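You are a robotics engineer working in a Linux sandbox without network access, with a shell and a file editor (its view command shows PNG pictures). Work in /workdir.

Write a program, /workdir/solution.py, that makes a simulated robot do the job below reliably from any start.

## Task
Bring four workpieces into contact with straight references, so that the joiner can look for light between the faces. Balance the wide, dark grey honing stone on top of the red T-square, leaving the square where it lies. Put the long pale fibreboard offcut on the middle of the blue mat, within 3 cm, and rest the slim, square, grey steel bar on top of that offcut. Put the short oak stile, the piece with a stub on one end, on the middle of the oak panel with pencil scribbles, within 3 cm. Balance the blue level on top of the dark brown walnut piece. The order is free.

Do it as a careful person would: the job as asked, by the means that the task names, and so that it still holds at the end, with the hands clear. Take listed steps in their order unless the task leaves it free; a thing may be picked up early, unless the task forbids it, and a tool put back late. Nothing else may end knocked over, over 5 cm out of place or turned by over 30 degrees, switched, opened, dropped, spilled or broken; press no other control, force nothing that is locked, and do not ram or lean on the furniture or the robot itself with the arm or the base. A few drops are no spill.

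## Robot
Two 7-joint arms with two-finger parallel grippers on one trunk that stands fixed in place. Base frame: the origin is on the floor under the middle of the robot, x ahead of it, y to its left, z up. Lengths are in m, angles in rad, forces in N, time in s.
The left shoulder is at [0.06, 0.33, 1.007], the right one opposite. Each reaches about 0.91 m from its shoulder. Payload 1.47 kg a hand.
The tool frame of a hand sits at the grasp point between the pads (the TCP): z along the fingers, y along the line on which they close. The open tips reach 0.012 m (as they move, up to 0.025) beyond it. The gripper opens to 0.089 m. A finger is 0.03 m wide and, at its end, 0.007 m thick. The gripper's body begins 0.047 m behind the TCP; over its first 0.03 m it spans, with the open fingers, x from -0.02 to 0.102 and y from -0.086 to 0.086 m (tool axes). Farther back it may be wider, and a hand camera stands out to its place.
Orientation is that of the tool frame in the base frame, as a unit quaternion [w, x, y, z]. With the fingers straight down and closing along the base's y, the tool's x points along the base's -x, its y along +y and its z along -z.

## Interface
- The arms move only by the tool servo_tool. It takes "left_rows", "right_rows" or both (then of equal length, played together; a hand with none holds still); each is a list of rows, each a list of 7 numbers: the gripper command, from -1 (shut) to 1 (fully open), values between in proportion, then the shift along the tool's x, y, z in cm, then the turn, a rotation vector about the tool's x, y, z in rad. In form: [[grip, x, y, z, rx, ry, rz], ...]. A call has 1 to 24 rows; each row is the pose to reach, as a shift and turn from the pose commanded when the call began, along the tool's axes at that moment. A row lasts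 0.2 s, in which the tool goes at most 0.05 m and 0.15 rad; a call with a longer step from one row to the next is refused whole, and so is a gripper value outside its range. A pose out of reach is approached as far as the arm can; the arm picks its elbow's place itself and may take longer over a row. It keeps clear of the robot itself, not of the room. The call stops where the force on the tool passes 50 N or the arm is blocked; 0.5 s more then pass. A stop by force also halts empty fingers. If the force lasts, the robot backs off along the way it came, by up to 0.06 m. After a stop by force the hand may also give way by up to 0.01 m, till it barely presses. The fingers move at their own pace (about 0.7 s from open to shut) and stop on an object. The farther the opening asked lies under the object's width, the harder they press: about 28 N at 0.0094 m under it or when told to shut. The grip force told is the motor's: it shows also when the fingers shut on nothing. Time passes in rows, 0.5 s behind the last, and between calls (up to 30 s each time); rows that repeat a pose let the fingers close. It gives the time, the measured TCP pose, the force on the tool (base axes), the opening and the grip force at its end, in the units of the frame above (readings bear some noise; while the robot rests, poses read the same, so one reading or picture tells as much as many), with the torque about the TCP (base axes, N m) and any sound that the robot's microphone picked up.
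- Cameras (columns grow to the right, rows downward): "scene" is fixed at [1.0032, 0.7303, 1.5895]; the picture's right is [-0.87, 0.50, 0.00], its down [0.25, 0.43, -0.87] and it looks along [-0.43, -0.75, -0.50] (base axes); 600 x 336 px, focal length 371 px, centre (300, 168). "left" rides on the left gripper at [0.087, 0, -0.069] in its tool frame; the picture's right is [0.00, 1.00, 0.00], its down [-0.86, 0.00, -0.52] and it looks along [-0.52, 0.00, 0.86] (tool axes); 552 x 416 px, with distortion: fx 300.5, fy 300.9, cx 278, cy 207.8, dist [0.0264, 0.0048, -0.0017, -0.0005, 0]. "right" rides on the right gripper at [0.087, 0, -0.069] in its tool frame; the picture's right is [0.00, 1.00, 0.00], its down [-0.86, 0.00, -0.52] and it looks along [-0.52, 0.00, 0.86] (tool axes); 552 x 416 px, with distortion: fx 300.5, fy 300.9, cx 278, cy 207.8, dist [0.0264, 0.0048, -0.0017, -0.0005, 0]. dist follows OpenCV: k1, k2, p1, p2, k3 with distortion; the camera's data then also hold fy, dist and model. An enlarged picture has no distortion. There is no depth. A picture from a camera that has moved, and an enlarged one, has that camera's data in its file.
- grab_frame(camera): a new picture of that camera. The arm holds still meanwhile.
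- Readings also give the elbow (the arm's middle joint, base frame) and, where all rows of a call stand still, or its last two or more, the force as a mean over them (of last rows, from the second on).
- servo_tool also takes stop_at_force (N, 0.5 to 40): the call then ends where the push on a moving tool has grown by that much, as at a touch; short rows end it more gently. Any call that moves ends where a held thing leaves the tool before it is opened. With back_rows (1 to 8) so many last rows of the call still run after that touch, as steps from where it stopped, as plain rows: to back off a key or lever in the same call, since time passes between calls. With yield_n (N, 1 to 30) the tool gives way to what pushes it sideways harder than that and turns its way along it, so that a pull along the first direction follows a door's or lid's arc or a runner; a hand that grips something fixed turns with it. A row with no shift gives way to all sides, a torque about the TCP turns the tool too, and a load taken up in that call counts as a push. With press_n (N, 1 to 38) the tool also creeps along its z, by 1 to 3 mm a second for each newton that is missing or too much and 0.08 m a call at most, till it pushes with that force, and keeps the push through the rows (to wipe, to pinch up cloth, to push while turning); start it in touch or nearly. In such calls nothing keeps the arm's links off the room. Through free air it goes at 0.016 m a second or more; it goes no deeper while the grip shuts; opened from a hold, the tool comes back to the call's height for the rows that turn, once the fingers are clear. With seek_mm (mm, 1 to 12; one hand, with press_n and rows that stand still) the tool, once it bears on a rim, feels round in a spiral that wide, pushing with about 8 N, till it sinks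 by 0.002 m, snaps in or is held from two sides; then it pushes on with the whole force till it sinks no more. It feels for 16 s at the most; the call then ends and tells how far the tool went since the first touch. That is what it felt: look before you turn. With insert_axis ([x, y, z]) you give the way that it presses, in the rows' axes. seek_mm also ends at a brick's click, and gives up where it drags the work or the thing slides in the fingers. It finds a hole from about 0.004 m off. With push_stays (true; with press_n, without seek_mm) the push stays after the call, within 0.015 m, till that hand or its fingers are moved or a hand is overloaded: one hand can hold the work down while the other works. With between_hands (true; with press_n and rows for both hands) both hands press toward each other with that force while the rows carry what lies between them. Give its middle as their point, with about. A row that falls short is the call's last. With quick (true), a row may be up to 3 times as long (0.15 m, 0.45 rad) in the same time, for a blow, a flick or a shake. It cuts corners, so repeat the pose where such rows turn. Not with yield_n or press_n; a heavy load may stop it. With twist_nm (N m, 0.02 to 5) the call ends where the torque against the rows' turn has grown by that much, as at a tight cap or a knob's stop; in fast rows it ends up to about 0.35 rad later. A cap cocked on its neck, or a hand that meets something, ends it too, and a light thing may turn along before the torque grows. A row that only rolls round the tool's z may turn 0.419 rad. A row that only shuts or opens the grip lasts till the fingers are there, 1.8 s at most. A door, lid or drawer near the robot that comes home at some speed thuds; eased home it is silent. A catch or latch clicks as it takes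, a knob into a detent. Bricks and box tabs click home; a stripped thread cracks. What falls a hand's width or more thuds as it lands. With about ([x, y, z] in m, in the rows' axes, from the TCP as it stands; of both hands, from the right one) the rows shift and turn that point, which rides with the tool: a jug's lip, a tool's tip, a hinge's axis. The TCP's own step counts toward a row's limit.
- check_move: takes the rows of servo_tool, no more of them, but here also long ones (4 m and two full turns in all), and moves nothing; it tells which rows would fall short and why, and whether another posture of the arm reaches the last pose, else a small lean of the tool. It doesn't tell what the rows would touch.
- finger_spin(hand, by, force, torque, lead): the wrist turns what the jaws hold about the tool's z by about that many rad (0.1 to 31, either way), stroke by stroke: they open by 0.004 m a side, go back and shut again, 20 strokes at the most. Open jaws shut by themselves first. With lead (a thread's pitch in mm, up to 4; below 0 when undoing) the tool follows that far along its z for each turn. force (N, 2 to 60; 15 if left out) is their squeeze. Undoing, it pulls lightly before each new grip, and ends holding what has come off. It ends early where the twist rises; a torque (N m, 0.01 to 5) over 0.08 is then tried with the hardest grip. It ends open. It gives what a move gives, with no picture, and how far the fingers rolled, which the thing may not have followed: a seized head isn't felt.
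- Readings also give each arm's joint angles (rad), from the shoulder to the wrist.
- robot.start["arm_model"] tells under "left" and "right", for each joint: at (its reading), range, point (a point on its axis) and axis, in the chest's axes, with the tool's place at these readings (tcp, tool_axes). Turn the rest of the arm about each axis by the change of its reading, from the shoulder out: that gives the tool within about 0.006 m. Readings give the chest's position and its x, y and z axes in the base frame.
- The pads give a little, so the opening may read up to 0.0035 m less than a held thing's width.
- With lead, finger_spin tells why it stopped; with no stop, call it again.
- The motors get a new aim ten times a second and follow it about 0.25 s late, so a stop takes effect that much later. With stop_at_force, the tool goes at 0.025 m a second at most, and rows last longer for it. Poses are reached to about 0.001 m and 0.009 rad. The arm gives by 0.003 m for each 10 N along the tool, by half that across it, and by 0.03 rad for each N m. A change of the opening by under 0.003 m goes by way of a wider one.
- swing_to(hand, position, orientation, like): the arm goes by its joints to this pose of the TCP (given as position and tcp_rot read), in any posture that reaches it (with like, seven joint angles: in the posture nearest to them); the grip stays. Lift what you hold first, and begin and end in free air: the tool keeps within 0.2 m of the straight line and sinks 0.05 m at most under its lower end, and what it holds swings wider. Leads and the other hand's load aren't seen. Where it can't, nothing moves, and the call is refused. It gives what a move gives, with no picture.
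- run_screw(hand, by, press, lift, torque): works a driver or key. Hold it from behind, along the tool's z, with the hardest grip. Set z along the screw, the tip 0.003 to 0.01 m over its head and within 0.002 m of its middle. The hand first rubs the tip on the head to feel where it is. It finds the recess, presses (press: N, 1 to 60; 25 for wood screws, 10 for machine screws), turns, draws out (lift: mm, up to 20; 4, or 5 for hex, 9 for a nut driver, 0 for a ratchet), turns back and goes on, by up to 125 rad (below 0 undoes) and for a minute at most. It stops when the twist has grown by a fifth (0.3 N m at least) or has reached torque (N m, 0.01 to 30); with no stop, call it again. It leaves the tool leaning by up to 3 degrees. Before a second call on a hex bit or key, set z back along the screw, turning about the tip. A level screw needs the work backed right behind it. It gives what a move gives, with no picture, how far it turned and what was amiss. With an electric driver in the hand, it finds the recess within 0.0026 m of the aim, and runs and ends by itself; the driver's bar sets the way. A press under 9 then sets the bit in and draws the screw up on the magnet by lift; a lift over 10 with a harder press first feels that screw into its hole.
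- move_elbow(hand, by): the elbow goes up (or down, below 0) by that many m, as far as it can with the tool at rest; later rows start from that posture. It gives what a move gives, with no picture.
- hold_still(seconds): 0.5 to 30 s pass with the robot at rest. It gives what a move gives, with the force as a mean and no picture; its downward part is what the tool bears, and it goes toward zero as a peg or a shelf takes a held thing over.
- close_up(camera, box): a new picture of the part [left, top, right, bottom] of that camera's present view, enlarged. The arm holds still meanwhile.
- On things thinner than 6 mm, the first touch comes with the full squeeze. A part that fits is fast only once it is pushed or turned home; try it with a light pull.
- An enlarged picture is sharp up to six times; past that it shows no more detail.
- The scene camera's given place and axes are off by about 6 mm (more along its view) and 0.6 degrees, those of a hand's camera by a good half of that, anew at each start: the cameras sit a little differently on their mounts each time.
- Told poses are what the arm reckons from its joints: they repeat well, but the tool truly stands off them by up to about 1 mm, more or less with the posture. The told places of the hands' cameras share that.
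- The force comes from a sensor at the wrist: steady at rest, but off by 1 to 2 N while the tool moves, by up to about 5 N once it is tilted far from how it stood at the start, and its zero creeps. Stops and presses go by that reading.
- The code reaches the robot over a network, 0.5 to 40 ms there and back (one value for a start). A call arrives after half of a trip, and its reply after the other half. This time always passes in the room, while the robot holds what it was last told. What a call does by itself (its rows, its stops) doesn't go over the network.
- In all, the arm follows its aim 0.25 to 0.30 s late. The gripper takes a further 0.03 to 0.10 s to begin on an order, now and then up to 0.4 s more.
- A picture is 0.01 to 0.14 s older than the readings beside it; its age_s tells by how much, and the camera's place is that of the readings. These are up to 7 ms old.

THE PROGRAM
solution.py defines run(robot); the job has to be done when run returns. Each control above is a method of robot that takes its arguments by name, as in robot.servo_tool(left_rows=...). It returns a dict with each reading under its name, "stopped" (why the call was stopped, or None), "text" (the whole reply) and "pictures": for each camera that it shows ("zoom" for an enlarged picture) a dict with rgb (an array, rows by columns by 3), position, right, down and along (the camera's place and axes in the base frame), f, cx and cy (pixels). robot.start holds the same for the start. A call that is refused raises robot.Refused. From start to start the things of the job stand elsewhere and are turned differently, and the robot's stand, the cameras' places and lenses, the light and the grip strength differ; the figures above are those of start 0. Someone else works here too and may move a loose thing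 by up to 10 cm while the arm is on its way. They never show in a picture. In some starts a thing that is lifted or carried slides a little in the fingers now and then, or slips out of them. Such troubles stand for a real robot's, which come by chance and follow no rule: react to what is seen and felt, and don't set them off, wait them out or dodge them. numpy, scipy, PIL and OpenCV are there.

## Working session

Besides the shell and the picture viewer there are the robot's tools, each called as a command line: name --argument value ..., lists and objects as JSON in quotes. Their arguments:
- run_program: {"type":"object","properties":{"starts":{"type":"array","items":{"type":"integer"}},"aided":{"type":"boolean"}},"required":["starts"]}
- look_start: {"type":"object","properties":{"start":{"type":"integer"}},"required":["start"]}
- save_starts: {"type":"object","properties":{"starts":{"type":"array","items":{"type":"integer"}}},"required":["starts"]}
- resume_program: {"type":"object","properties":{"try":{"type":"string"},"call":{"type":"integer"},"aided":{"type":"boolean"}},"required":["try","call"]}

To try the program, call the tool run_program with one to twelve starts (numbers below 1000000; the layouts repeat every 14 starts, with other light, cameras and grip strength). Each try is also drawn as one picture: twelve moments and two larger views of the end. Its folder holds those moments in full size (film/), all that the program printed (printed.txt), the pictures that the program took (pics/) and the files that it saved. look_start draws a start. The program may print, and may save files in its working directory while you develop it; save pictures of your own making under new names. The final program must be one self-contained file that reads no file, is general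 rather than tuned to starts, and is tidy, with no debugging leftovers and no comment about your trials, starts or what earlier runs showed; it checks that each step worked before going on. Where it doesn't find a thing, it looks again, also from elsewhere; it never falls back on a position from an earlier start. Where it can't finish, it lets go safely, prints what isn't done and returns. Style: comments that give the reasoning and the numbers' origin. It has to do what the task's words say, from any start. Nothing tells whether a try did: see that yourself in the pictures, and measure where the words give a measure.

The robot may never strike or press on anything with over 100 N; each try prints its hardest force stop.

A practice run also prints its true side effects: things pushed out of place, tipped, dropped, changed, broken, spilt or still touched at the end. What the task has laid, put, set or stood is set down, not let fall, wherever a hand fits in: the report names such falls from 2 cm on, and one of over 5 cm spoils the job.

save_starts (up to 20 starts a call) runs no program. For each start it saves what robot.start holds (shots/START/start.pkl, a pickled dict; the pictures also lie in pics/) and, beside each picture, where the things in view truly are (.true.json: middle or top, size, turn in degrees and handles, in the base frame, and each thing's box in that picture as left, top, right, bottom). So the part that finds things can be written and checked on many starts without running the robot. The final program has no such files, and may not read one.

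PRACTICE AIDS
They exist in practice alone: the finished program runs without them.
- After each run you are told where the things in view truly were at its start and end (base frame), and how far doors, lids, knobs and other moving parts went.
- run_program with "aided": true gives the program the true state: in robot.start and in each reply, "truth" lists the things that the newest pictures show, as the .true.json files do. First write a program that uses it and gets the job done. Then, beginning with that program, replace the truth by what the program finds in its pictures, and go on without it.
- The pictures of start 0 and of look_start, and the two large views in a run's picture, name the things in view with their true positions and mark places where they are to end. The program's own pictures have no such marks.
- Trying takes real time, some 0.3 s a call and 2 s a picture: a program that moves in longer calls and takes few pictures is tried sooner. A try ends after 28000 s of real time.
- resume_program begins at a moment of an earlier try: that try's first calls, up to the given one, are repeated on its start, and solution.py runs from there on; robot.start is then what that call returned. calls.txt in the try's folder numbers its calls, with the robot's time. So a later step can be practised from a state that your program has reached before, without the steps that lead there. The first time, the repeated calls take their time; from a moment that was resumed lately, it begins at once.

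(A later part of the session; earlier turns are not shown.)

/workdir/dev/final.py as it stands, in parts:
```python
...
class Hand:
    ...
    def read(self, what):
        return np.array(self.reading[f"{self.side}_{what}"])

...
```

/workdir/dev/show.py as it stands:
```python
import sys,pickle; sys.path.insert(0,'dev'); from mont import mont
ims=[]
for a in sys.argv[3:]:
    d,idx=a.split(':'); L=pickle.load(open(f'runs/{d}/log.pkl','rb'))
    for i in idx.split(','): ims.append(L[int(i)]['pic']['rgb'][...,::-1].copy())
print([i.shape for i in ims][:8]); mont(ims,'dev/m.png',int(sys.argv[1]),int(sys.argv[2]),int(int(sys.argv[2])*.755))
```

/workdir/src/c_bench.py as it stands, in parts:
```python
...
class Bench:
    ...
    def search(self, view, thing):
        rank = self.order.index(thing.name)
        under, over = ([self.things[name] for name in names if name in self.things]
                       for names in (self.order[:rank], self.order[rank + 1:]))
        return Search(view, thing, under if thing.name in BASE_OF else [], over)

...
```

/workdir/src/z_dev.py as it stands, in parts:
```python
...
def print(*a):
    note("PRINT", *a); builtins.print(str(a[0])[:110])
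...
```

run_program --starts '[19,20,22,23,24,25,26,27,29,30,31,32]' --aided true

```text
start 19: the program ran to its end; ended at 222 s after 141 calls; force stops 0; side effects: none; picture: runs/008_start19/film.png
truly, at the start (base frame, m): honing stone middle [0.552, 0.119, 1.05], turned -1.0 degrees; long t-square middle [0.745, -0.04, 1.044], turned -90.0 degrees; fibreboard offcut middle [0.598, 0.468, 1.055], turned -90.0 degrees; top side of the mat top [0.79, 0.4, 1.044], turned -90.0 degrees; steel parallel block middle [0.615, -0.02, 1.051], turned -90.0 degrees; tenoned oak stile middle [0.572, -0.12, 1.055], turned -90.0 degrees; pencilled oak panel middle [0.986, -0.098, 1.05], turned -45.0 degrees; pocket level middle [0.63, -0.22, 1.051], turned -90.0 degrees; walnut sample block middle [0.702, -0.356, 1.052], turned -96.0 degrees
truly, at the end (base frame, m): honing stone middle [0.778, -0.066, 1.056], turned -45.0 degrees; long t-square middle [0.745, -0.04, 1.044], turned -90.0 degrees; fibreboard offcut middle [0.796, 0.399, 1.059], turned -165.0 degrees; steel parallel block middle [0.801, 0.4, 1.085], turned -75.0 degrees; tenoned oak stile middle [0.989, -0.099, 1.075], turned -76.0 degrees; pencilled oak panel middle [0.986, -0.098, 1.05], turned -45.0 degrees; pocket level middle [0.701, -0.359, 1.075], turned -96.0 degrees; walnut sample block middle [0.702, -0.356, 1.052], turned -96.0 degrees
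Setback with the bar: stopped in row 5 (left hand): the held thing left the tool; the commanded pose is now th
All pieces lie on their references.

start 20: the program ran to its end; ended at 185 s after 115 calls; force stops 0; side effects: none; picture: runs/008_start20/film.png
truly, at the start (base frame, m): honing stone middle [0.521, 0.227, 1.05], turned 106.0 degrees; long t-square middle [0.695, 0.11, 1.044], turned -90.0 degrees; fibreboard offcut middle [0.547, 0.412, 1.055], turned -90.0 degrees; top side of the mat top [0.74, 0.55, 1.044], turned -90.0 degrees; steel parallel block middle [0.565, 0.13, 1.051], turned -90.0 degrees; tenoned oak stile middle [0.523, 0.03, 1.055], turned -90.0 degrees; pencilled oak panel middle [0.94, 0.271, 1.05], turned 93.0 degrees; pocket level middle [0.58, -0.07, 1.051], turned -90.0 degrees; walnut sample block middle [0.678, -0.225, 1.052], turned -83.0 degrees
truly, at the end (base frame, m): honing stone middle [0.724, 0.09, 1.056], turned 105.0 degrees; long t-square middle [0.695, 0.11, 1.044], turned -90.0 degrees; fibreboard offcut middle [0.74, 0.555, 1.059], turned -134.0 degrees; top side of the mat top [0.74, 0.55, 1.044], turned -90.0 degrees; steel parallel block middle [0.737, 0.559, 1.085], turned -44.0 degrees; tenoned oak stile middle [0.942, 0.27, 1.075], turned -93.0 degrees; pencilled oak panel middle [0.94, 0.271, 1.05], turned 93.0 degrees; pocket level middle [0.678, -0.226, 1.075], turned -83.0 degrees; walnut sample block middle [0.678, -0.225, 1.052], turned -83.0 degrees
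All pieces lie on their references.

start 22: the program ran to its end; ended at 186 s after 116 calls; force stops 0; side effects: none; picture: runs/008_start22/film.png
truly, at the start (base frame, m): honing stone middle [0.498, 0.34, 1.05], turned -122.0 degrees; long t-square middle [0.695, 0.21, 1.044], turned -90.0 degrees; fibreboard offcut middle [0.474, 0.605, 1.055], turned -90.0 degrees; top side of the mat top [0.74, 0.65, 1.044], turned -90.0 degrees; steel parallel block middle [0.565, 0.23, 1.051], turned -90.0 degrees; tenoned oak stile middle [0.523, 0.13, 1.055], turned -90.0 degrees; pencilled oak panel middle [0.885, 0.093, 1.05], turned 99.0 degrees; pocket level middle [0.58, 0.03, 1.051], turned -90.0 degrees; walnut sample block middle [0.507, -0.087, 1.052], turned 153.0 degrees
truly, at the end (base frame, m): honing stone middle [0.728, 0.189, 1.056], turned -135.0 degrees; long t-square middle [0.695, 0.21, 1.044], turned -90.0 degrees; fibreboard offcut middle [0.739, 0.648, 1.059], turned -120.0 degrees; top side of the mat top [0.74, 0.65, 1.044], turned -90.0 degrees; steel parallel block middle [0.739, 0.647, 1.085], turned -30.0 degrees; tenoned oak stile middle [0.889, 0.091, 1.075], turned -106.0 degrees; pencilled oak panel middle [0.885, 0.093, 1.05], turned 99.0 degrees; pocket level middle [0.505, -0.089, 1.075], turned -27.0 degrees; walnut sample block middle [0.507, -0.087, 1.052], turned 153.0 degrees
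All pieces lie on their references.

start 23: the program ran to its end; ended at 195 s after 126 calls; force stops 0; side effects: none; picture: runs/008_start23/film.png
truly, at the start (base frame, m): honing stone middle [0.58, -0.17, 1.05], turned -90.0 degrees; long t-square middle [0.695, -0.29, 1.044], turned -90.0 degrees; fibreboard offcut middle [0.577, 0.14, 1.055], turned -90.0 degrees; top side of the mat top [0.74, 0.15, 1.044], turned -90.0 degrees; steel parallel block middle [0.565, -0.27, 1.051], turned -90.0 degrees; tenoned oak stile middle [0.522, -0.37, 1.055], turned -90.0 degrees; pencilled oak panel middle [0.921, -0.153, 1.05], turned 77.0 degrees; pocket level middle [0.58, -0.47, 1.051], turned -90.0 degrees; walnut sample block middle [0.522, -0.606, 1.052], turned -82.0 degrees; non-slip mat middle [0.74, 0.15, 1.042], turned -90.0 degrees
truly, at the end (base frame, m): honing stone middle [0.727, -0.313, 1.056], turned -90.0 degrees; long t-square middle [0.695, -0.29, 1.044], turned -90.0 degrees; fibreboard offcut middle [0.744, 0.155, 1.059], turned -44.0 degrees; top side of the mat top [0.74, 0.15, 1.044], turned -90.0 degrees; steel parallel block middle [0.752, 0.156, 1.085], turned -134.0 degrees; tenoned oak stile middle [0.924, -0.152, 1.075], turned -79.0 degrees; pencilled oak panel middle [0.921, -0.153, 1.05], turned 77.0 degrees; pocket level middle [0.521, -0.607, 1.075], turned -82.0 degrees; walnut sample block middle [0.522, -0.606, 1.052], turned -82.0 degrees; pale pencil middle [0.517, 0.41, 1.043], turned -75.0 degrees
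Setback with the stile: the stile is not where it was seen
All pieces lie on their references.

start 24: the program ran to its end; ended at 229 s after 142 calls; force stops 0; side effects: none; picture: runs/008_start24/film.png
truly, at the start (base frame, m): honing stone middle [0.52, -0.03, 1.05], turned -149.0 degrees; long t-square middle [0.695, -0.19, 1.044], turned -90.0 degrees; fibreboard offcut middle [0.578, 0.292, 1.055], turned -90.0 degrees; top side of the mat top [0.74, 0.25, 1.044], turned -90.0 degrees; steel parallel block middle [0.565, -0.17, 1.051], turned -90.0 degrees; tenoned oak stile middle [0.522, -0.27, 1.055], turned -90.0 degrees; pencilled oak panel middle [0.956, -0.322, 1.05], turned -120.0 degrees; pocket level middle [0.58, -0.37, 1.051], turned -90.0 degrees; walnut sample block middle [0.611, -0.531, 1.052], turned -120.0 degrees; non-slip mat middle [0.74, 0.25, 1.042], turned -90.0 degrees
truly, at the end (base frame, m): honing stone middle [0.725, -0.22, 1.056], turned -105.0 degrees; long t-square middle [0.695, -0.19, 1.044], turned -90.0 degrees; fibreboard offcut middle [0.735, 0.251, 1.059], turned -60.0 degrees; top side of the mat top [0.74, 0.25, 1.044], turned -90.0 degrees; steel parallel block middle [0.733, 0.253, 1.085], turned -150.0 degrees; tenoned oak stile middle [0.957, -0.328, 1.075], turned -90.0 degrees; pencilled oak panel middle [0.956, -0.322, 1.05], turned -120.0 degrees; pocket level middle [0.61, -0.532, 1.075], turned -121.0 degrees; walnut sample block middle [0.611, -0.531, 1.052], turned -120.0 degrees
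Setback with the offcut: the offcut is not where it was seen
Setback with the offcut: the offcut is not where it was seen
All pieces lie on their references.

start 25: the program ran to its end; ended at 182 s after 115 calls; force stops 0; side effects: none; picture: runs/008_start25/film.png
truly, at the start (base frame, m): honing stone middle [0.519, 0.114, 1.05], turned 164.0 degrees; long t-square middle [0.695, -0.09, 1.044], turned -90.0 degrees; fibreboard offcut middle [0.591, 0.297, 1.055], turned -90.0 degrees; top side of the mat top [0.74, 0.35, 1.044], turned -90.0 degrees; steel parallel block middle [0.565, -0.07, 1.051], turned -90.0 degrees; tenoned oak stile middle [0.522, -0.17, 1.055], turned -90.0 degrees; pencilled oak panel middle [0.938, -0.308, 1.05], turned -161.0 degrees; pocket level middle [0.58, -0.27, 1.051], turned -90.0 degrees; walnut sample block middle [0.631, -0.43, 1.052], turned 68.0 degrees
truly, at the end (base frame, m): honing stone middle [0.729, -0.118, 1.056], turned 135.0 degrees; long t-square middle [0.695, -0.09, 1.044], turned -90.0 degrees; fibreboard offcut middle [0.736, 0.352, 1.059], turned -30.0 degrees; top side of the mat top [0.74, 0.35, 1.044], turned -90.0 degrees; steel parallel block middle [0.738, 0.351, 1.085], turned -120.0 degrees; tenoned oak stile middle [0.934, -0.305, 1.075], turned -88.0 degrees; pencilled oak panel middle [0.938, -0.308, 1.05], turned -161.0 degrees; pocket level middle [0.63, -0.431, 1.075], turned -113.0 degrees; walnut sample block middle [0.631, -0.43, 1.052], turned 68.0 degrees
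All pieces lie on their references.

start 26: the program ran to its end; ended at 186 s after 124 calls; force stops 0; side effects: none; picture: runs/008_start26/film.png
truly, at the start (base frame, m): honing stone middle [0.507, -0.157, 1.05], turned 54.0 degrees; long t-square middle [0.695, -0.29, 1.044], turned -90.0 degrees; fibreboard offcut middle [0.512, 0.114, 1.055], turned -90.0 degrees; top side of the mat top [0.74, 0.15, 1.044], turned -90.0 degrees; steel parallel block middle [0.565, -0.27, 1.051], turned -90.0 degrees; tenoned oak stile middle [0.523, -0.37, 1.055], turned -90.0 degrees; pencilled oak panel middle [0.948, -0.373, 1.05], turned -32.0 degrees; pocket level middle [0.58, -0.47, 1.051], turned -90.0 degrees; walnut sample block middle [0.536, -0.594, 1.052], turned 164.0 degrees; pale pencil middle [0.517, 0.41, 1.043], turned -75.0 degrees; non-slip mat middle [0.74, 0.15, 1.042], turned -90.0 degrees
truly, at the end (base frame, m): honing stone middle [0.728, -0.314, 1.056], turned 60.0 degrees; long t-square middle [0.695, -0.29, 1.044], turned -90.0 degrees; fibreboard offcut middle [0.739, 0.15, 1.059], turned -45.0 degrees; top side of the mat top [0.74, 0.15, 1.044], turned -90.0 degrees; steel parallel block middle [0.739, 0.15, 1.085], turned -60.0 degrees; tenoned oak stile middle [0.953, -0.373, 1.075], turned -92.0 degrees; pencilled oak panel middle [0.948, -0.373, 1.05], turned -32.0 degrees; pocket level middle [0.536, -0.595, 1.075], turned -16.0 degrees; walnut sample block middle [0.536, -0.594, 1.052], turned 164.0 degrees; pale pencil middle [0.517, 0.41, 1.043], turned -75.0 degrees
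All pieces lie on their references.

start 27: the program ran to its end; ended at 219 s after 140 calls; force stops 0; side effects: none; picture: runs/008_start27/film.png
truly, at the start (base frame, m): honing stone middle [0.514, -0.038, 1.05], turned -106.0 degrees; long t-square middle [0.695, -0.19, 1.044], turned -90.0 degrees; fibreboard offcut middle [0.602, 0.183, 1.055], turned -90.0 degrees; top side of the mat top [0.74, 0.25, 1.044], turned -90.0 degrees; steel parallel block middle [0.565, -0.17, 1.051], turned -90.0 degrees; tenoned oak stile middle [0.523, -0.27, 1.055], turned -90.0 degrees; pencilled oak panel middle [0.946, -0.201, 1.05], turned 160.0 degrees; pocket level middle [0.58, -0.37, 1.051], turned -90.0 degrees; walnut sample block middle [0.52, -0.512, 1.052], turned -148.0 degrees
truly, at the end (base frame, m): honing stone middle [0.727, -0.211, 1.056], turned -45.0 degrees; long t-square middle [0.695, -0.19, 1.044], turned -90.0 degrees; fibreboard offcut middle [0.735, 0.246, 1.059], turned -60.0 degrees; top side of the mat top [0.74, 0.25, 1.044], turned -90.0 degrees; steel parallel block middle [0.735, 0.246, 1.085], turned -150.0 degrees; tenoned oak stile middle [0.955, -0.199, 1.075], turned -81.0 degrees; pencilled oak panel middle [0.946, -0.201, 1.05], turned 160.0 degrees; pocket level middle [0.523, -0.511, 1.075], turned -148.0 degrees; walnut sample block middle [0.52, -0.512, 1.052], turned -148.0 degrees
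Setback with the offcut: the offcut is not where it was seen
All pieces lie on their references.

start 29: the program ran to its end; ended at 279 s after 196 calls; force stops 0; side effects: none; picture: runs/008_start29/film.png
truly, at the start (base frame, m): honing stone middle [0.499, -0.052, 1.05], turned 154.0 degrees; long t-square middle [0.695, -0.19, 1.044], turned -90.0 degrees; fibreboard offcut middle [0.513, 0.311, 1.055], turned -90.0 degrees; top side of the mat top [0.74, 0.25, 1.044], turned -90.0 degrees; steel parallel block middle [0.565, -0.17, 1.051], turned -90.0 degrees; tenoned oak stile middle [0.522, -0.27, 1.055], turned -90.0 degrees; pencilled oak panel middle [0.92, -0.275, 1.05], turned 71.0 degrees; pocket level middle [0.58, -0.37, 1.051], turned -90.0 degrees; walnut sample block middle [0.563, -0.506, 1.052], turned -94.0 degrees; non-slip mat middle [0.74, 0.25, 1.042], turned -90.0 degrees
truly, at the end (base frame, m): honing stone middle [0.724, -0.214, 1.056], turned 120.0 degrees; long t-square middle [0.695, -0.19, 1.044], turned -90.0 degrees; fibreboard offcut middle [0.736, 0.253, 1.059], turned -30.0 degrees; top side of the mat top [0.74, 0.25, 1.044], turned -90.0 degrees; steel parallel block middle [0.735, 0.254, 1.085], turned -120.0 degrees; tenoned oak stile middle [0.923, -0.275, 1.075], turned -86.0 degrees; pencilled oak panel middle [0.92, -0.275, 1.05], turned 71.0 degrees; pocket level middle [0.563, -0.503, 1.075], turned -94.0 degrees; walnut sample block middle [0.563, -0.506, 1.052], turned -94.0 degrees
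Setback with the stile: the stile is not where it was seen
All pieces lie on their references.

start 30: the program ran to its end; ended at 405 s after 308 calls; force stops 0; side effects: none; picture: runs/008_start30/film.png
truly, at the start (base frame, m): honing stone middle [0.54, -0.05, 1.05], turned 20.0 degrees; long t-square middle [0.695, -0.19, 1.044], turned -90.0 degrees; fibreboard offcut middle [0.536, 0.147, 1.055], turned -90.0 degrees; top side of the mat top [0.74, 0.25, 1.044], turned -90.0 degrees; steel parallel block middle [0.565, -0.17, 1.051], turned -90.0 degrees; tenoned oak stile middle [0.522, -0.27, 1.055], turned -90.0 degrees; pencilled oak panel middle [0.933, -0.224, 1.05], turned 56.0 degrees; pocket level middle [0.58, -0.37, 1.051], turned -90.0 degrees; walnut sample block middle [0.716, -0.538, 1.052], turned -105.0 degrees; non-slip mat middle [0.74, 0.25, 1.042], turned -90.0 degrees
truly, at the end (base frame, m): honing stone middle [0.716, -0.228, 1.056], turned -45.0 degrees; long t-square middle [0.695, -0.19, 1.044], turned -90.0 degrees; fibreboard offcut middle [0.739, 0.248, 1.059], turned -60.0 degrees; top side of the mat top [0.74, 0.25, 1.044], turned -90.0 degrees; steel parallel block middle [0.739, 0.25, 1.085], turned -136.0 degrees; tenoned oak stile middle [0.931, -0.228, 1.075], turned -84.0 degrees; pencilled oak panel middle [0.933, -0.224, 1.05], turned 56.0 degrees; pocket level middle [0.707, -0.535, 1.075], turned -105.0 degrees; walnut sample block middle [0.716, -0.538, 1.052], turned -105.0 degrees
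Setback with the stile: the stile is not where it was seen
Setback with the stile: the stile is not where it was seen
Setback with the offcut: the offcut is not where it was seen
Setback with the bar: the bar is not where it was seen
Not done: the stile: the stile was not found

start 31: the program ran to its end; ended at 208 s after 139 calls; force stops 0; side effects: none; picture: runs/008_start31/film.png
truly, at the start (base frame, m): honing stone middle [0.512, -0.104, 1.05], turned 8.0 degrees; long t-square middle [0.695, -0.39, 1.044], turned -90.0 degrees; fibreboard offcut middle [0.587, 0.184, 1.055], turned -90.0 degrees; top side of the mat top [0.74, 0.05, 1.044], turned -90.0 degrees; steel parallel block middle [0.565, -0.37, 1.051], turned -90.0 degrees; tenoned oak stile middle [0.523, -0.47, 1.055], turned -90.0 degrees; pencilled oak panel middle [0.949, -0.341, 1.05], turned 149.0 degrees; pocket level middle [0.58, -0.57, 1.051], turned -90.0 degrees; walnut sample block middle [0.506, -0.718, 1.052], turned -21.0 degrees; non-slip mat middle [0.74, 0.05, 1.042], turned -90.0 degrees; pale pencil middle [0.517, 0.31, 1.043], turned -75.0 degrees
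truly, at the end (base frame, m): honing stone middle [0.727, -0.416, 1.056], turned -75.0 degrees; long t-square middle [0.695, -0.39, 1.044], turned -90.0 degrees; fibreboard offcut middle [0.738, 0.046, 1.059], turned -30.0 degrees; top side of the mat top [0.74, 0.05, 1.044], turned -90.0 degrees; steel parallel block middle [0.735, 0.046, 1.085], turned -91.0 degrees; tenoned oak stile middle [0.953, -0.342, 1.075], turned -91.0 degrees; pencilled oak panel middle [0.949, -0.341, 1.05], turned 149.0 degrees; pocket level middle [0.506, -0.717, 1.075], turned 159.0 degrees; walnut sample block middle [0.506, -0.718, 1.052], turned -21.0 degrees; pale pencil middle [0.517, 0.31, 1.043], turned -75.0 degrees
All pieces lie on their references.

start 32: the program ran to its end; ended at 214 s after 133 calls; force stops 0; side effects: none; picture: runs/008_start32/film.png
truly, at the start (base frame, m): honing stone middle [0.511, 0.009, 1.05], turned 29.0 degrees; long t-square middle [0.695, -0.19, 1.044], turned -90.0 degrees; fibreboard offcut middle [0.58, 0.265, 1.055], turned -90.0 degrees; top side of the mat top [0.74, 0.25, 1.044], turned -90.0 degrees; steel parallel block middle [0.565, -0.17, 1.051], turned -90.0 degrees; tenoned oak stile middle [0.522, -0.27, 1.055], turned -90.0 degrees; pencilled oak panel middle [0.958, -0.294, 1.05], turned 98.0 degrees; pocket level middle [0.58, -0.37, 1.051], turned -90.0 degrees; walnut sample block middle [0.58, -0.48, 1.052], turned -90.0 degrees
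truly, at the end (base frame, m): honing stone middle [0.725, -0.211, 1.056], turned -45.0 degrees; long t-square middle [0.695, -0.19, 1.044], turned -90.0 degrees; fibreboard offcut middle [0.731, 0.246, 1.059], turned -61.0 degrees; top side of the mat top [0.74, 0.25, 1.044], turned -90.0 degrees; steel parallel block middle [0.732, 0.244, 1.085], turned -152.0 degrees; tenoned oak stile middle [0.964, -0.294, 1.075], turned -87.0 degrees; pencilled oak panel middle [0.958, -0.294, 1.05], turned 98.0 degrees; pocket level middle [0.58, -0.48, 1.075], turned -90.0 degrees; walnut sample block middle [0.58, -0.48, 1.052], turned -90.0 degrees
Setback with the offcut: the offcut is not where it was seen
All pieces lie on their references.
```

```bash
cd /workdir && cat > dev/stat.py <<'EOF'
import sys,glob,re,collections,numpy as np
np.set_printoptions(precision=2,suppress=True,linewidth=200)
S=collections.defaultdict(list)
for f in sorted(sum([glob.glob(g+'/out.txt') for g in sys.argv[1:]],[])):
    L=open(f).read().split('\n'); ph=0; none=collections.Counter()
    for i,l in enumerate(L):
        if l.startswith('PLAN'): ph=0
        w=l.split()
        if 'NONE' in l: none[' '.join(w[:2])]+=1; continue
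        if l.startswith('NOPLAN') or 'check:' in l: none[' '.join(w[:2])]+=1
        m=re.search(r'v(\d+) (\w+) .*sc (\S+) col (\S+) edge (\S+) seen (\S+) .* err \[(.*?)\] (\S+)',l)
        if not m: continue
        if w[0]=='sight': ph+=1
        if L[i+1].startswith('PRINT Setback') and 'not where' in L[i+1]: print(f[5:16],ph,re.sub(r' \[.*?\] sc',' sc',re.sub('slope.* err','err',l),1)); continue
        e=np.abs(np.array(m[7].split(),float))[:2]; o=re.search(r'off \[(.*?)\] (\S+)',l); off=np.abs(np.array(o[1].split()[:2]+[o[2]],float)) if o else [0,0,0]
        key=(w[0]+(str(ph) if w[0]=='sight' else 'Z'*('Z' in m[2])), w[1] if w[0]!='FALSE' else '')
        S[key].append([*e,abs(float(m[8])),*off,*map(float,m.group(4,5,6))])
    if none: print(f[5:16],dict(none))
for k,v in sorted(S.items()):
    v=np.array(v); print(*k,len(v),'err',v[:,:3].max(0),'off',v[:,3:6].max(0),'min col/edge/seen',v[:,6:].min(0),'edge med/max',np.median(v[:,7]).round(2),v[:,7].max())
EOF
python3 dev/stat.py 'runs/00[78]*'
```

```text
007_start0/ 2   sight bar v34 l sc -0.17 col 0.00 edge 0.20 seen 0.59 err [-43. -43.   0.] -0.8 off [ 5. -8.  0.] -1.0
007_start0/ {'NOPLAN stile': 1}
007_start5/ 2   sight stile v17 r sc -0.22 col 0.19 edge 0.16 seen 0.93 err [-16. -34.   0.] -7.1 off [ 4. 18.  0.] -7.2
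007_start5/ {'NOPLAN bar': 2, 'NOPLAN stile': 1}
007_start7/ 2   sight level v13 l sc -0.23 col 0.08 edge 0.15 seen 0.76 err [  3. -38.   0.] 8.7 off [11. 19.  0.] 9.0
008_start23 2   sight stile v7 r sc 0.04 col 0.53 edge 0.22 seen 0.80 err [-53.   1.   0.] -0.6 off [ 16. -15.   0.] -1.6
008_start24 3   sight offcut v29 l sc 0.11 col 0.79 edge 0.28 seen 0.37 err [-11.  -0.   0.] -0.1 off [ 6. -0.  0.] -0.7
008_start24 2   sight offcut v34 l sc -0.03 col 0.13 edge 0.40 seen 0.62 err [-18.  80.   0.] -0.6 off [13.  4.  0.] -1.4
008_start26 {'find stile': 1}
008_start27 3   sight offcut v34 l sc 0.18 col 0.80 edge 0.48 seen 0.33 err [-20.   1.   0.] -0.8 off [18. -0.  0.] -0.4
008_start27 {'find stile': 1}
008_start29 3   sight stile v8 r sc 0.21 col 0.91 edge 0.33 seen 0.52 err [-5.  0.  0.] 0.0 off [-5. -1.  0.] 0.0
008_start29 {'find stile': 5}
008_start30 3   sight stile v8 r sc 0.19 col 0.87 edge 0.32 seen 0.52 err [-5.  1.  0.] -2.4 off [-4.  1.  0.] -2.4
008_start30 3   sight stile v14 r sc 0.20 col 0.82 edge 0.32 seen 0.59 err [-1. -1.  0.] -1.0 off [-0. -1.  0.] -0.8
008_start30 3   sight offcut v77 l sc 0.06 col 0.65 edge 0.26 seen 0.37 err [-6.  1.  0.] -2.5 off [ 8. -1.  0.] -2.5
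008_start30 2   sight bar v113 l sc -0.01 col 0.36 edge 0.28 seen 0.53 err [-42. -22.   0.] 8.5 off [-6. 18.  0.] 11.5
008_start30 {'find stile': 21}
008_start31 {'find stile': 2}
008_start32 3   sight offcut v31 l sc 0.11 col 0.63 edge 0.45 seen 0.33 err [ 5. 14.  0.] 0.1 off [ -6. -14.   0.] 0.0
FALSEZ  24 err [470.  328.  162.2] off [0. 0. 0.] min col/edge/seen [0.68 0.05 0.81] edge med/max 0.18 0.33
find bar 109 err [12. 13.  1.] off [0. 0. 0.] min col/edge/seen [0.81 0.59 0.99] edge med/max 0.71 0.77
find level 109 err [8.  8.  1.4] off [0. 0. 0.] min col/edge/seen [0.73 0.76 0.74] edge med/max 0.84 0.9
find mat 109 err [ 7.  12.   2.1] off [0. 0. 0.] min col/edge/seen [0.59 0.68 0.77] edge med/max 0.88 0.9
find offcut 108 err [11.  10.   1.4] off [0. 0. 0.] min col/edge/seen [0.74 0.58 0.75] edge med/max 0.69 0.79
find panel 109 err [23.  15.   1.3] off [0. 0. 0.] min col/edge/seen [0.72 0.62 0.75] edge med/max 0.74 0.79
find square 109 err [13.  14.   0.7] off [0. 0. 0.] min col/edge/seen [0.71 0.78 0.89] edge med/max 0.84 0.86
find stile 2 err [  1.   16.  178.7] off [0. 0. 0.] min col/edge/seen [0.96 0.58 0.7 ] edge med/max 0.6 0.62
find stone 109 err [13.  10.   2.4] off [0. 0. 0.] min col/edge/seen [0.65 0.65 0.75] edge med/max 0.74 0.83
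find walnut 108 err [15.  10.   2.1] off [0. 0. 0.] min col/edge/seen [0.72 0.61 0.64] edge med/max 0.78 0.83
findZ offcut 1 err [1. 5. 0.] off [0. 0. 0.] min col/edge/seen [0.97 0.53 1.  ] edge med/max 0.53 0.53
findZ stile 100 err [34.  27.  90.9] off [0. 0. 0.] min col/edge/seen [0.87 0.34 0.96] edge med/max 0.56 0.65
findZ walnut 1 err [1.  2.  0.1] off [0. 0. 0.] min col/edge/seen [0.74 0.75 0.86] edge med/max 0.75 0.75
sight1 bar 18 err [5.  4.  0.8] off [ 9. 12.  1.] min col/edge/seen [0.89 0.77 1.  ] edge med/max 0.86 0.88
sight1 level 17 err [4.  2.  0.8] off [7.  7.  0.4] min col/edge/seen [0.72 0.84 0.85] edge med/max 0.91 0.95
sight1 offcut 20 err [7.  4.  0.9] off [8.  7.  0.7] min col/edge/seen [0.87 0.37 1.  ] edge med/max 0.64 0.76
sight1 stile 24 err [  4.    2.  179.5] off [ 5.  16.   1.6] min col/edge/seen [0.85 0.49 1.  ] edge med/max 0.6 0.68
sight1 stone 15 err [4.  2.  0.5] off [11.   9.   1.7] min col/edge/seen [0.85 0.69 1.  ] edge med/max 0.81 0.86
sight2 bar 16 err [5.  3.  0.8] off [2.  1.  0.5] min col/edge/seen [0.76 0.86 0.55] edge med/max 0.88 0.89
sight2 level 16 err [12.   2.   0.7] off [11.   1.   0.7] min col/edge/seen [0.73 0.92 0.64] edge med/max 0.94 0.95
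sight2 offcut 19 err [6.  4.  0.9] off [8.  2.  0.7] min col/edge/seen [0.76 0.44 0.62] edge med/max 0.69 0.8
sight2 stile 22 err [  7.    2.  179.7] off [6.  1.  1.6] min col/edge/seen [0.71 0.49 0.73] edge med/max 0.56 0.72
sight2 stone 15 err [3.  2.  0.5] off [3.  1.  0.6] min col/edge/seen [0.86 0.71 0.67] edge med/max 0.85 0.87
sight3 bar 16 err [5.  5.  2.1] off [4.  4.  2.9] min col/edge/seen [0.74 0.8  0.31] edge med/max 0.88 0.88
sight3 level 16 err [7.  3.  1.4] off [5.  3.  1.4] min col/edge/seen [0.83 0.65 0.24] edge med/max 0.92 0.95
sight3 offcut 15 err [11.   6.   1.2] off [11.   7.   1.1] min col/edge/seen [0.57 0.35 0.24] edge med/max 0.57 0.74
sight3 stile 19 err [  7.    3.  179.5] off [6.  3.  3.2] min col/edge/seen [0.81 0.35 0.41] edge med/max 0.45 0.67
sight3 stone 15 err [3.  4.  2.1] off [2.  4.  1.7] min col/edge/seen [0.73 0.62 0.33] edge med/max 0.85 0.86
sight4 mat 15 err [13.   7.   2.5] off [12.  11.   2.5] min col/edge/seen [0.86 0.62 0.12] edge med/max 0.83 0.91
sight4 offcut 15 err [6.  4.  1.3] off [ 6.  10.   1.1] min col/edge/seen [0.71 0.57 0.23] edge med/max 0.86 0.92
sight4 panel 15 err [8.  4.  1.7] off [ 8.  11.   1.7] min col/edge/seen [0.73 0.54 0.48] edge med/max 0.65 0.74
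sight4 square 15 err [37.   5.   0.9] off [39.  14.   0.6] min col/edge/seen [0.59 0.6  0.2 ] edge med/max 0.93 0.94
sight4 walnut 16 err [20.   3.   0.8] off [19.   5.   1.3] min col/edge/seen [0.62 0.43 0.34] edge med/max 0.8 0.88
sight5 panel 2 err [3.  3.  0.3] off [2.  1.  0.6] min col/edge/seen [0.9  0.72 0.82] edge med/max 0.72 0.73
sight6 stile 2 err [3.  1.  0.6] off [1.  0.  0.8] min col/edge/seen [0.96 0.61 1.  ] edge med/max 0.62 0.63/workdir/dev/stat.py:14: DeprecationWarning: 'count' is passed as positional argument
  if L[i+1].startswith('PRINT Setback') and 'not where' in L[i+1]: print(f[5:16],ph,re.sub(r' \[.*?\] sc',' sc',re.sub('slope.* err','err',l),1)); continue
```

```bash
cd /workdir && grep -h "find stile" runs/007_start0/out.txt runs/008_start29/out.txt runs/008_start30/out.txt | grep -v NONE | cut -c1-130; python3 - <<'EOF'
import pickle
for d in ('008_start30','008_start29','008_start31','008_start26'):
    L=pickle.load(open(f'runs/{d}/log.pkl','rb')); print(d,[i for i,r in enumerate(L) if 'dist' not in r['pic']][:24])
EOF
```

```text
  find stile v4 rZ [ 0.507 -0.27   0.   ] sc 0.71 col 0.93 edge 0.65 seen 1.00 slope 0.00 w 0.040 err [-3.  0.  0.] 0.0
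  find stile v11 rZ [ 0.897 -0.232  0.106] sc 0.55 col 0.93 edge 0.50 seen 1.00 slope 0.00 w 0.040 err [-9.  1.  0.] 0.1
  find stile v18 rZ [ 0.898 -0.232  0.106] sc 0.57 col 0.93 edge 0.51 seen 1.00 slope 0.00 w 0.040 err [-8.  1.  0.] 0.1
  find stile v25 rZ [ 0.898 -0.232  0.106] sc 0.57 col 0.92 edge 0.51 seen 1.00 slope 0.00 w 0.040 err [-8.  1.  0.] 0.1
  find stile v32 rZ [ 0.908 -0.205 -1.482] sc 0.37 col 0.87 edge 0.35 seen 1.00 slope 0.00 w 0.040 err [ 4. 27.  0.] -90.9
  find stile v37 rZ [ 0.87  -0.209 -1.482] sc 0.39 col 0.91 edge 0.34 seen 1.00 slope 0.00 w 0.040 err [-34.  27.   0.] -90.9
  find stile v44 rZ [ 0.898 -0.232  0.106] sc 0.55 col 0.92 edge 0.50 seen 1.00 slope 0.00 w 0.040 err [-8.  1.  0.] 0.1
  find stile v4 rZ [ 0.51  -0.266  0.   ] sc 0.68 col 0.92 edge 0.63 seen 1.00 slope 0.00 w 0.040 err [0. 4. 0.] 0.0
  find stile v11 rZ [ 0.51  -0.265  0.   ] sc 0.68 col 0.93 edge 0.62 seen 1.00 slope 0.00 w 0.040 err [0. 5. 0.] 0.0
  find stile v24 rZ [ 0.901 -0.271  0.067] sc 0.55 col 0.93 edge 0.49 seen 1.00 slope 0.00 w 0.040 err [-9.  6.  0.] -0.2
  find stile v36 rZ [ 0.902 -0.272  0.067] sc 0.57 col 0.92 edge 0.52 seen 1.00 slope 0.00 w 0.040 err [-8.  4.  0.] -0.2
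  find stile v48 rZ [ 0.902 -0.272  0.067] sc 0.58 col 0.89 edge 0.54 seen 1.00 slope 0.00 w 0.040 err [-8.  4.  0.] -0.2
  find stile v60 rZ [ 0.902 -0.272  0.067] sc 0.55 col 0.90 edge 0.51 seen 1.00 slope 0.00 w 0.040 err [-8.  4.  0.] -0.2
  find stile v68 rZ [ 0.904 -0.271  0.067] sc 0.57 col 0.93 edge 0.52 seen 1.00 slope 0.00 w 0.040 err [-6.  5.  0.] -0.2
  find stile v80 rZ [ 0.898 -0.272  0.067] sc 0.54 col 0.92 edge 0.48 seen 1.00 slope 0.00 w 0.040 err [-12.   5.   0.] -0.2
  find stile v4 rZ [ 0.505 -0.273  0.   ] sc 0.64 col 0.91 edge 0.60 seen 1.00 slope 0.00 w 0.040 err [-5. -3.  0.] 0.0
  find stile v11 rZ [ 0.505 -0.274  0.   ] sc 0.65 col 0.93 edge 0.59 seen 1.00 slope 0.00 w 0.040 err [-5. -3.  0.] 0.0
  find stile v17 rZ [ 0.506 -0.274  0.   ] sc 0.64 col 0.91 edge 0.60 seen 1.00 slope 0.00 w 0.040 err [-5. -3.  0.] -1.0
008_start30 [4, 5, 11, 17, 24, 25, 26, 29, 30, 31, 34, 35, 36, 43, 44, 45, 48, 49, 50, 53, 54, 55, 62, 63]
008_start29 [4, 5, 11, 18, 19, 20, 23, 24, 31, 32, 33, 36, 43, 44, 45, 48, 55, 56, 57, 60, 67, 68, 75, 76]
008_start31 [4, 5, 6, 13, 14, 15, 22, 29, 30, 31, 34, 35, 42, 43, 44, 47, 54]
008_start26 [4, 5, 12, 13, 14, 17, 24, 31, 38, 45]
```

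```bash
cd /workdir && python3 dev/show.py 4 400 008_start30:24,29,8,77 008_start29:18,80 008_start31:4,13 007_start0:32 008_start32:31 008_start24:29 008_start27:34
```

```text
[(417, 552, 3), (417, 552, 3), (416, 552, 3), (416, 552, 3), (417, 552, 3), (417, 552, 3), (417, 552, 3), (417, 552, 3)]
```

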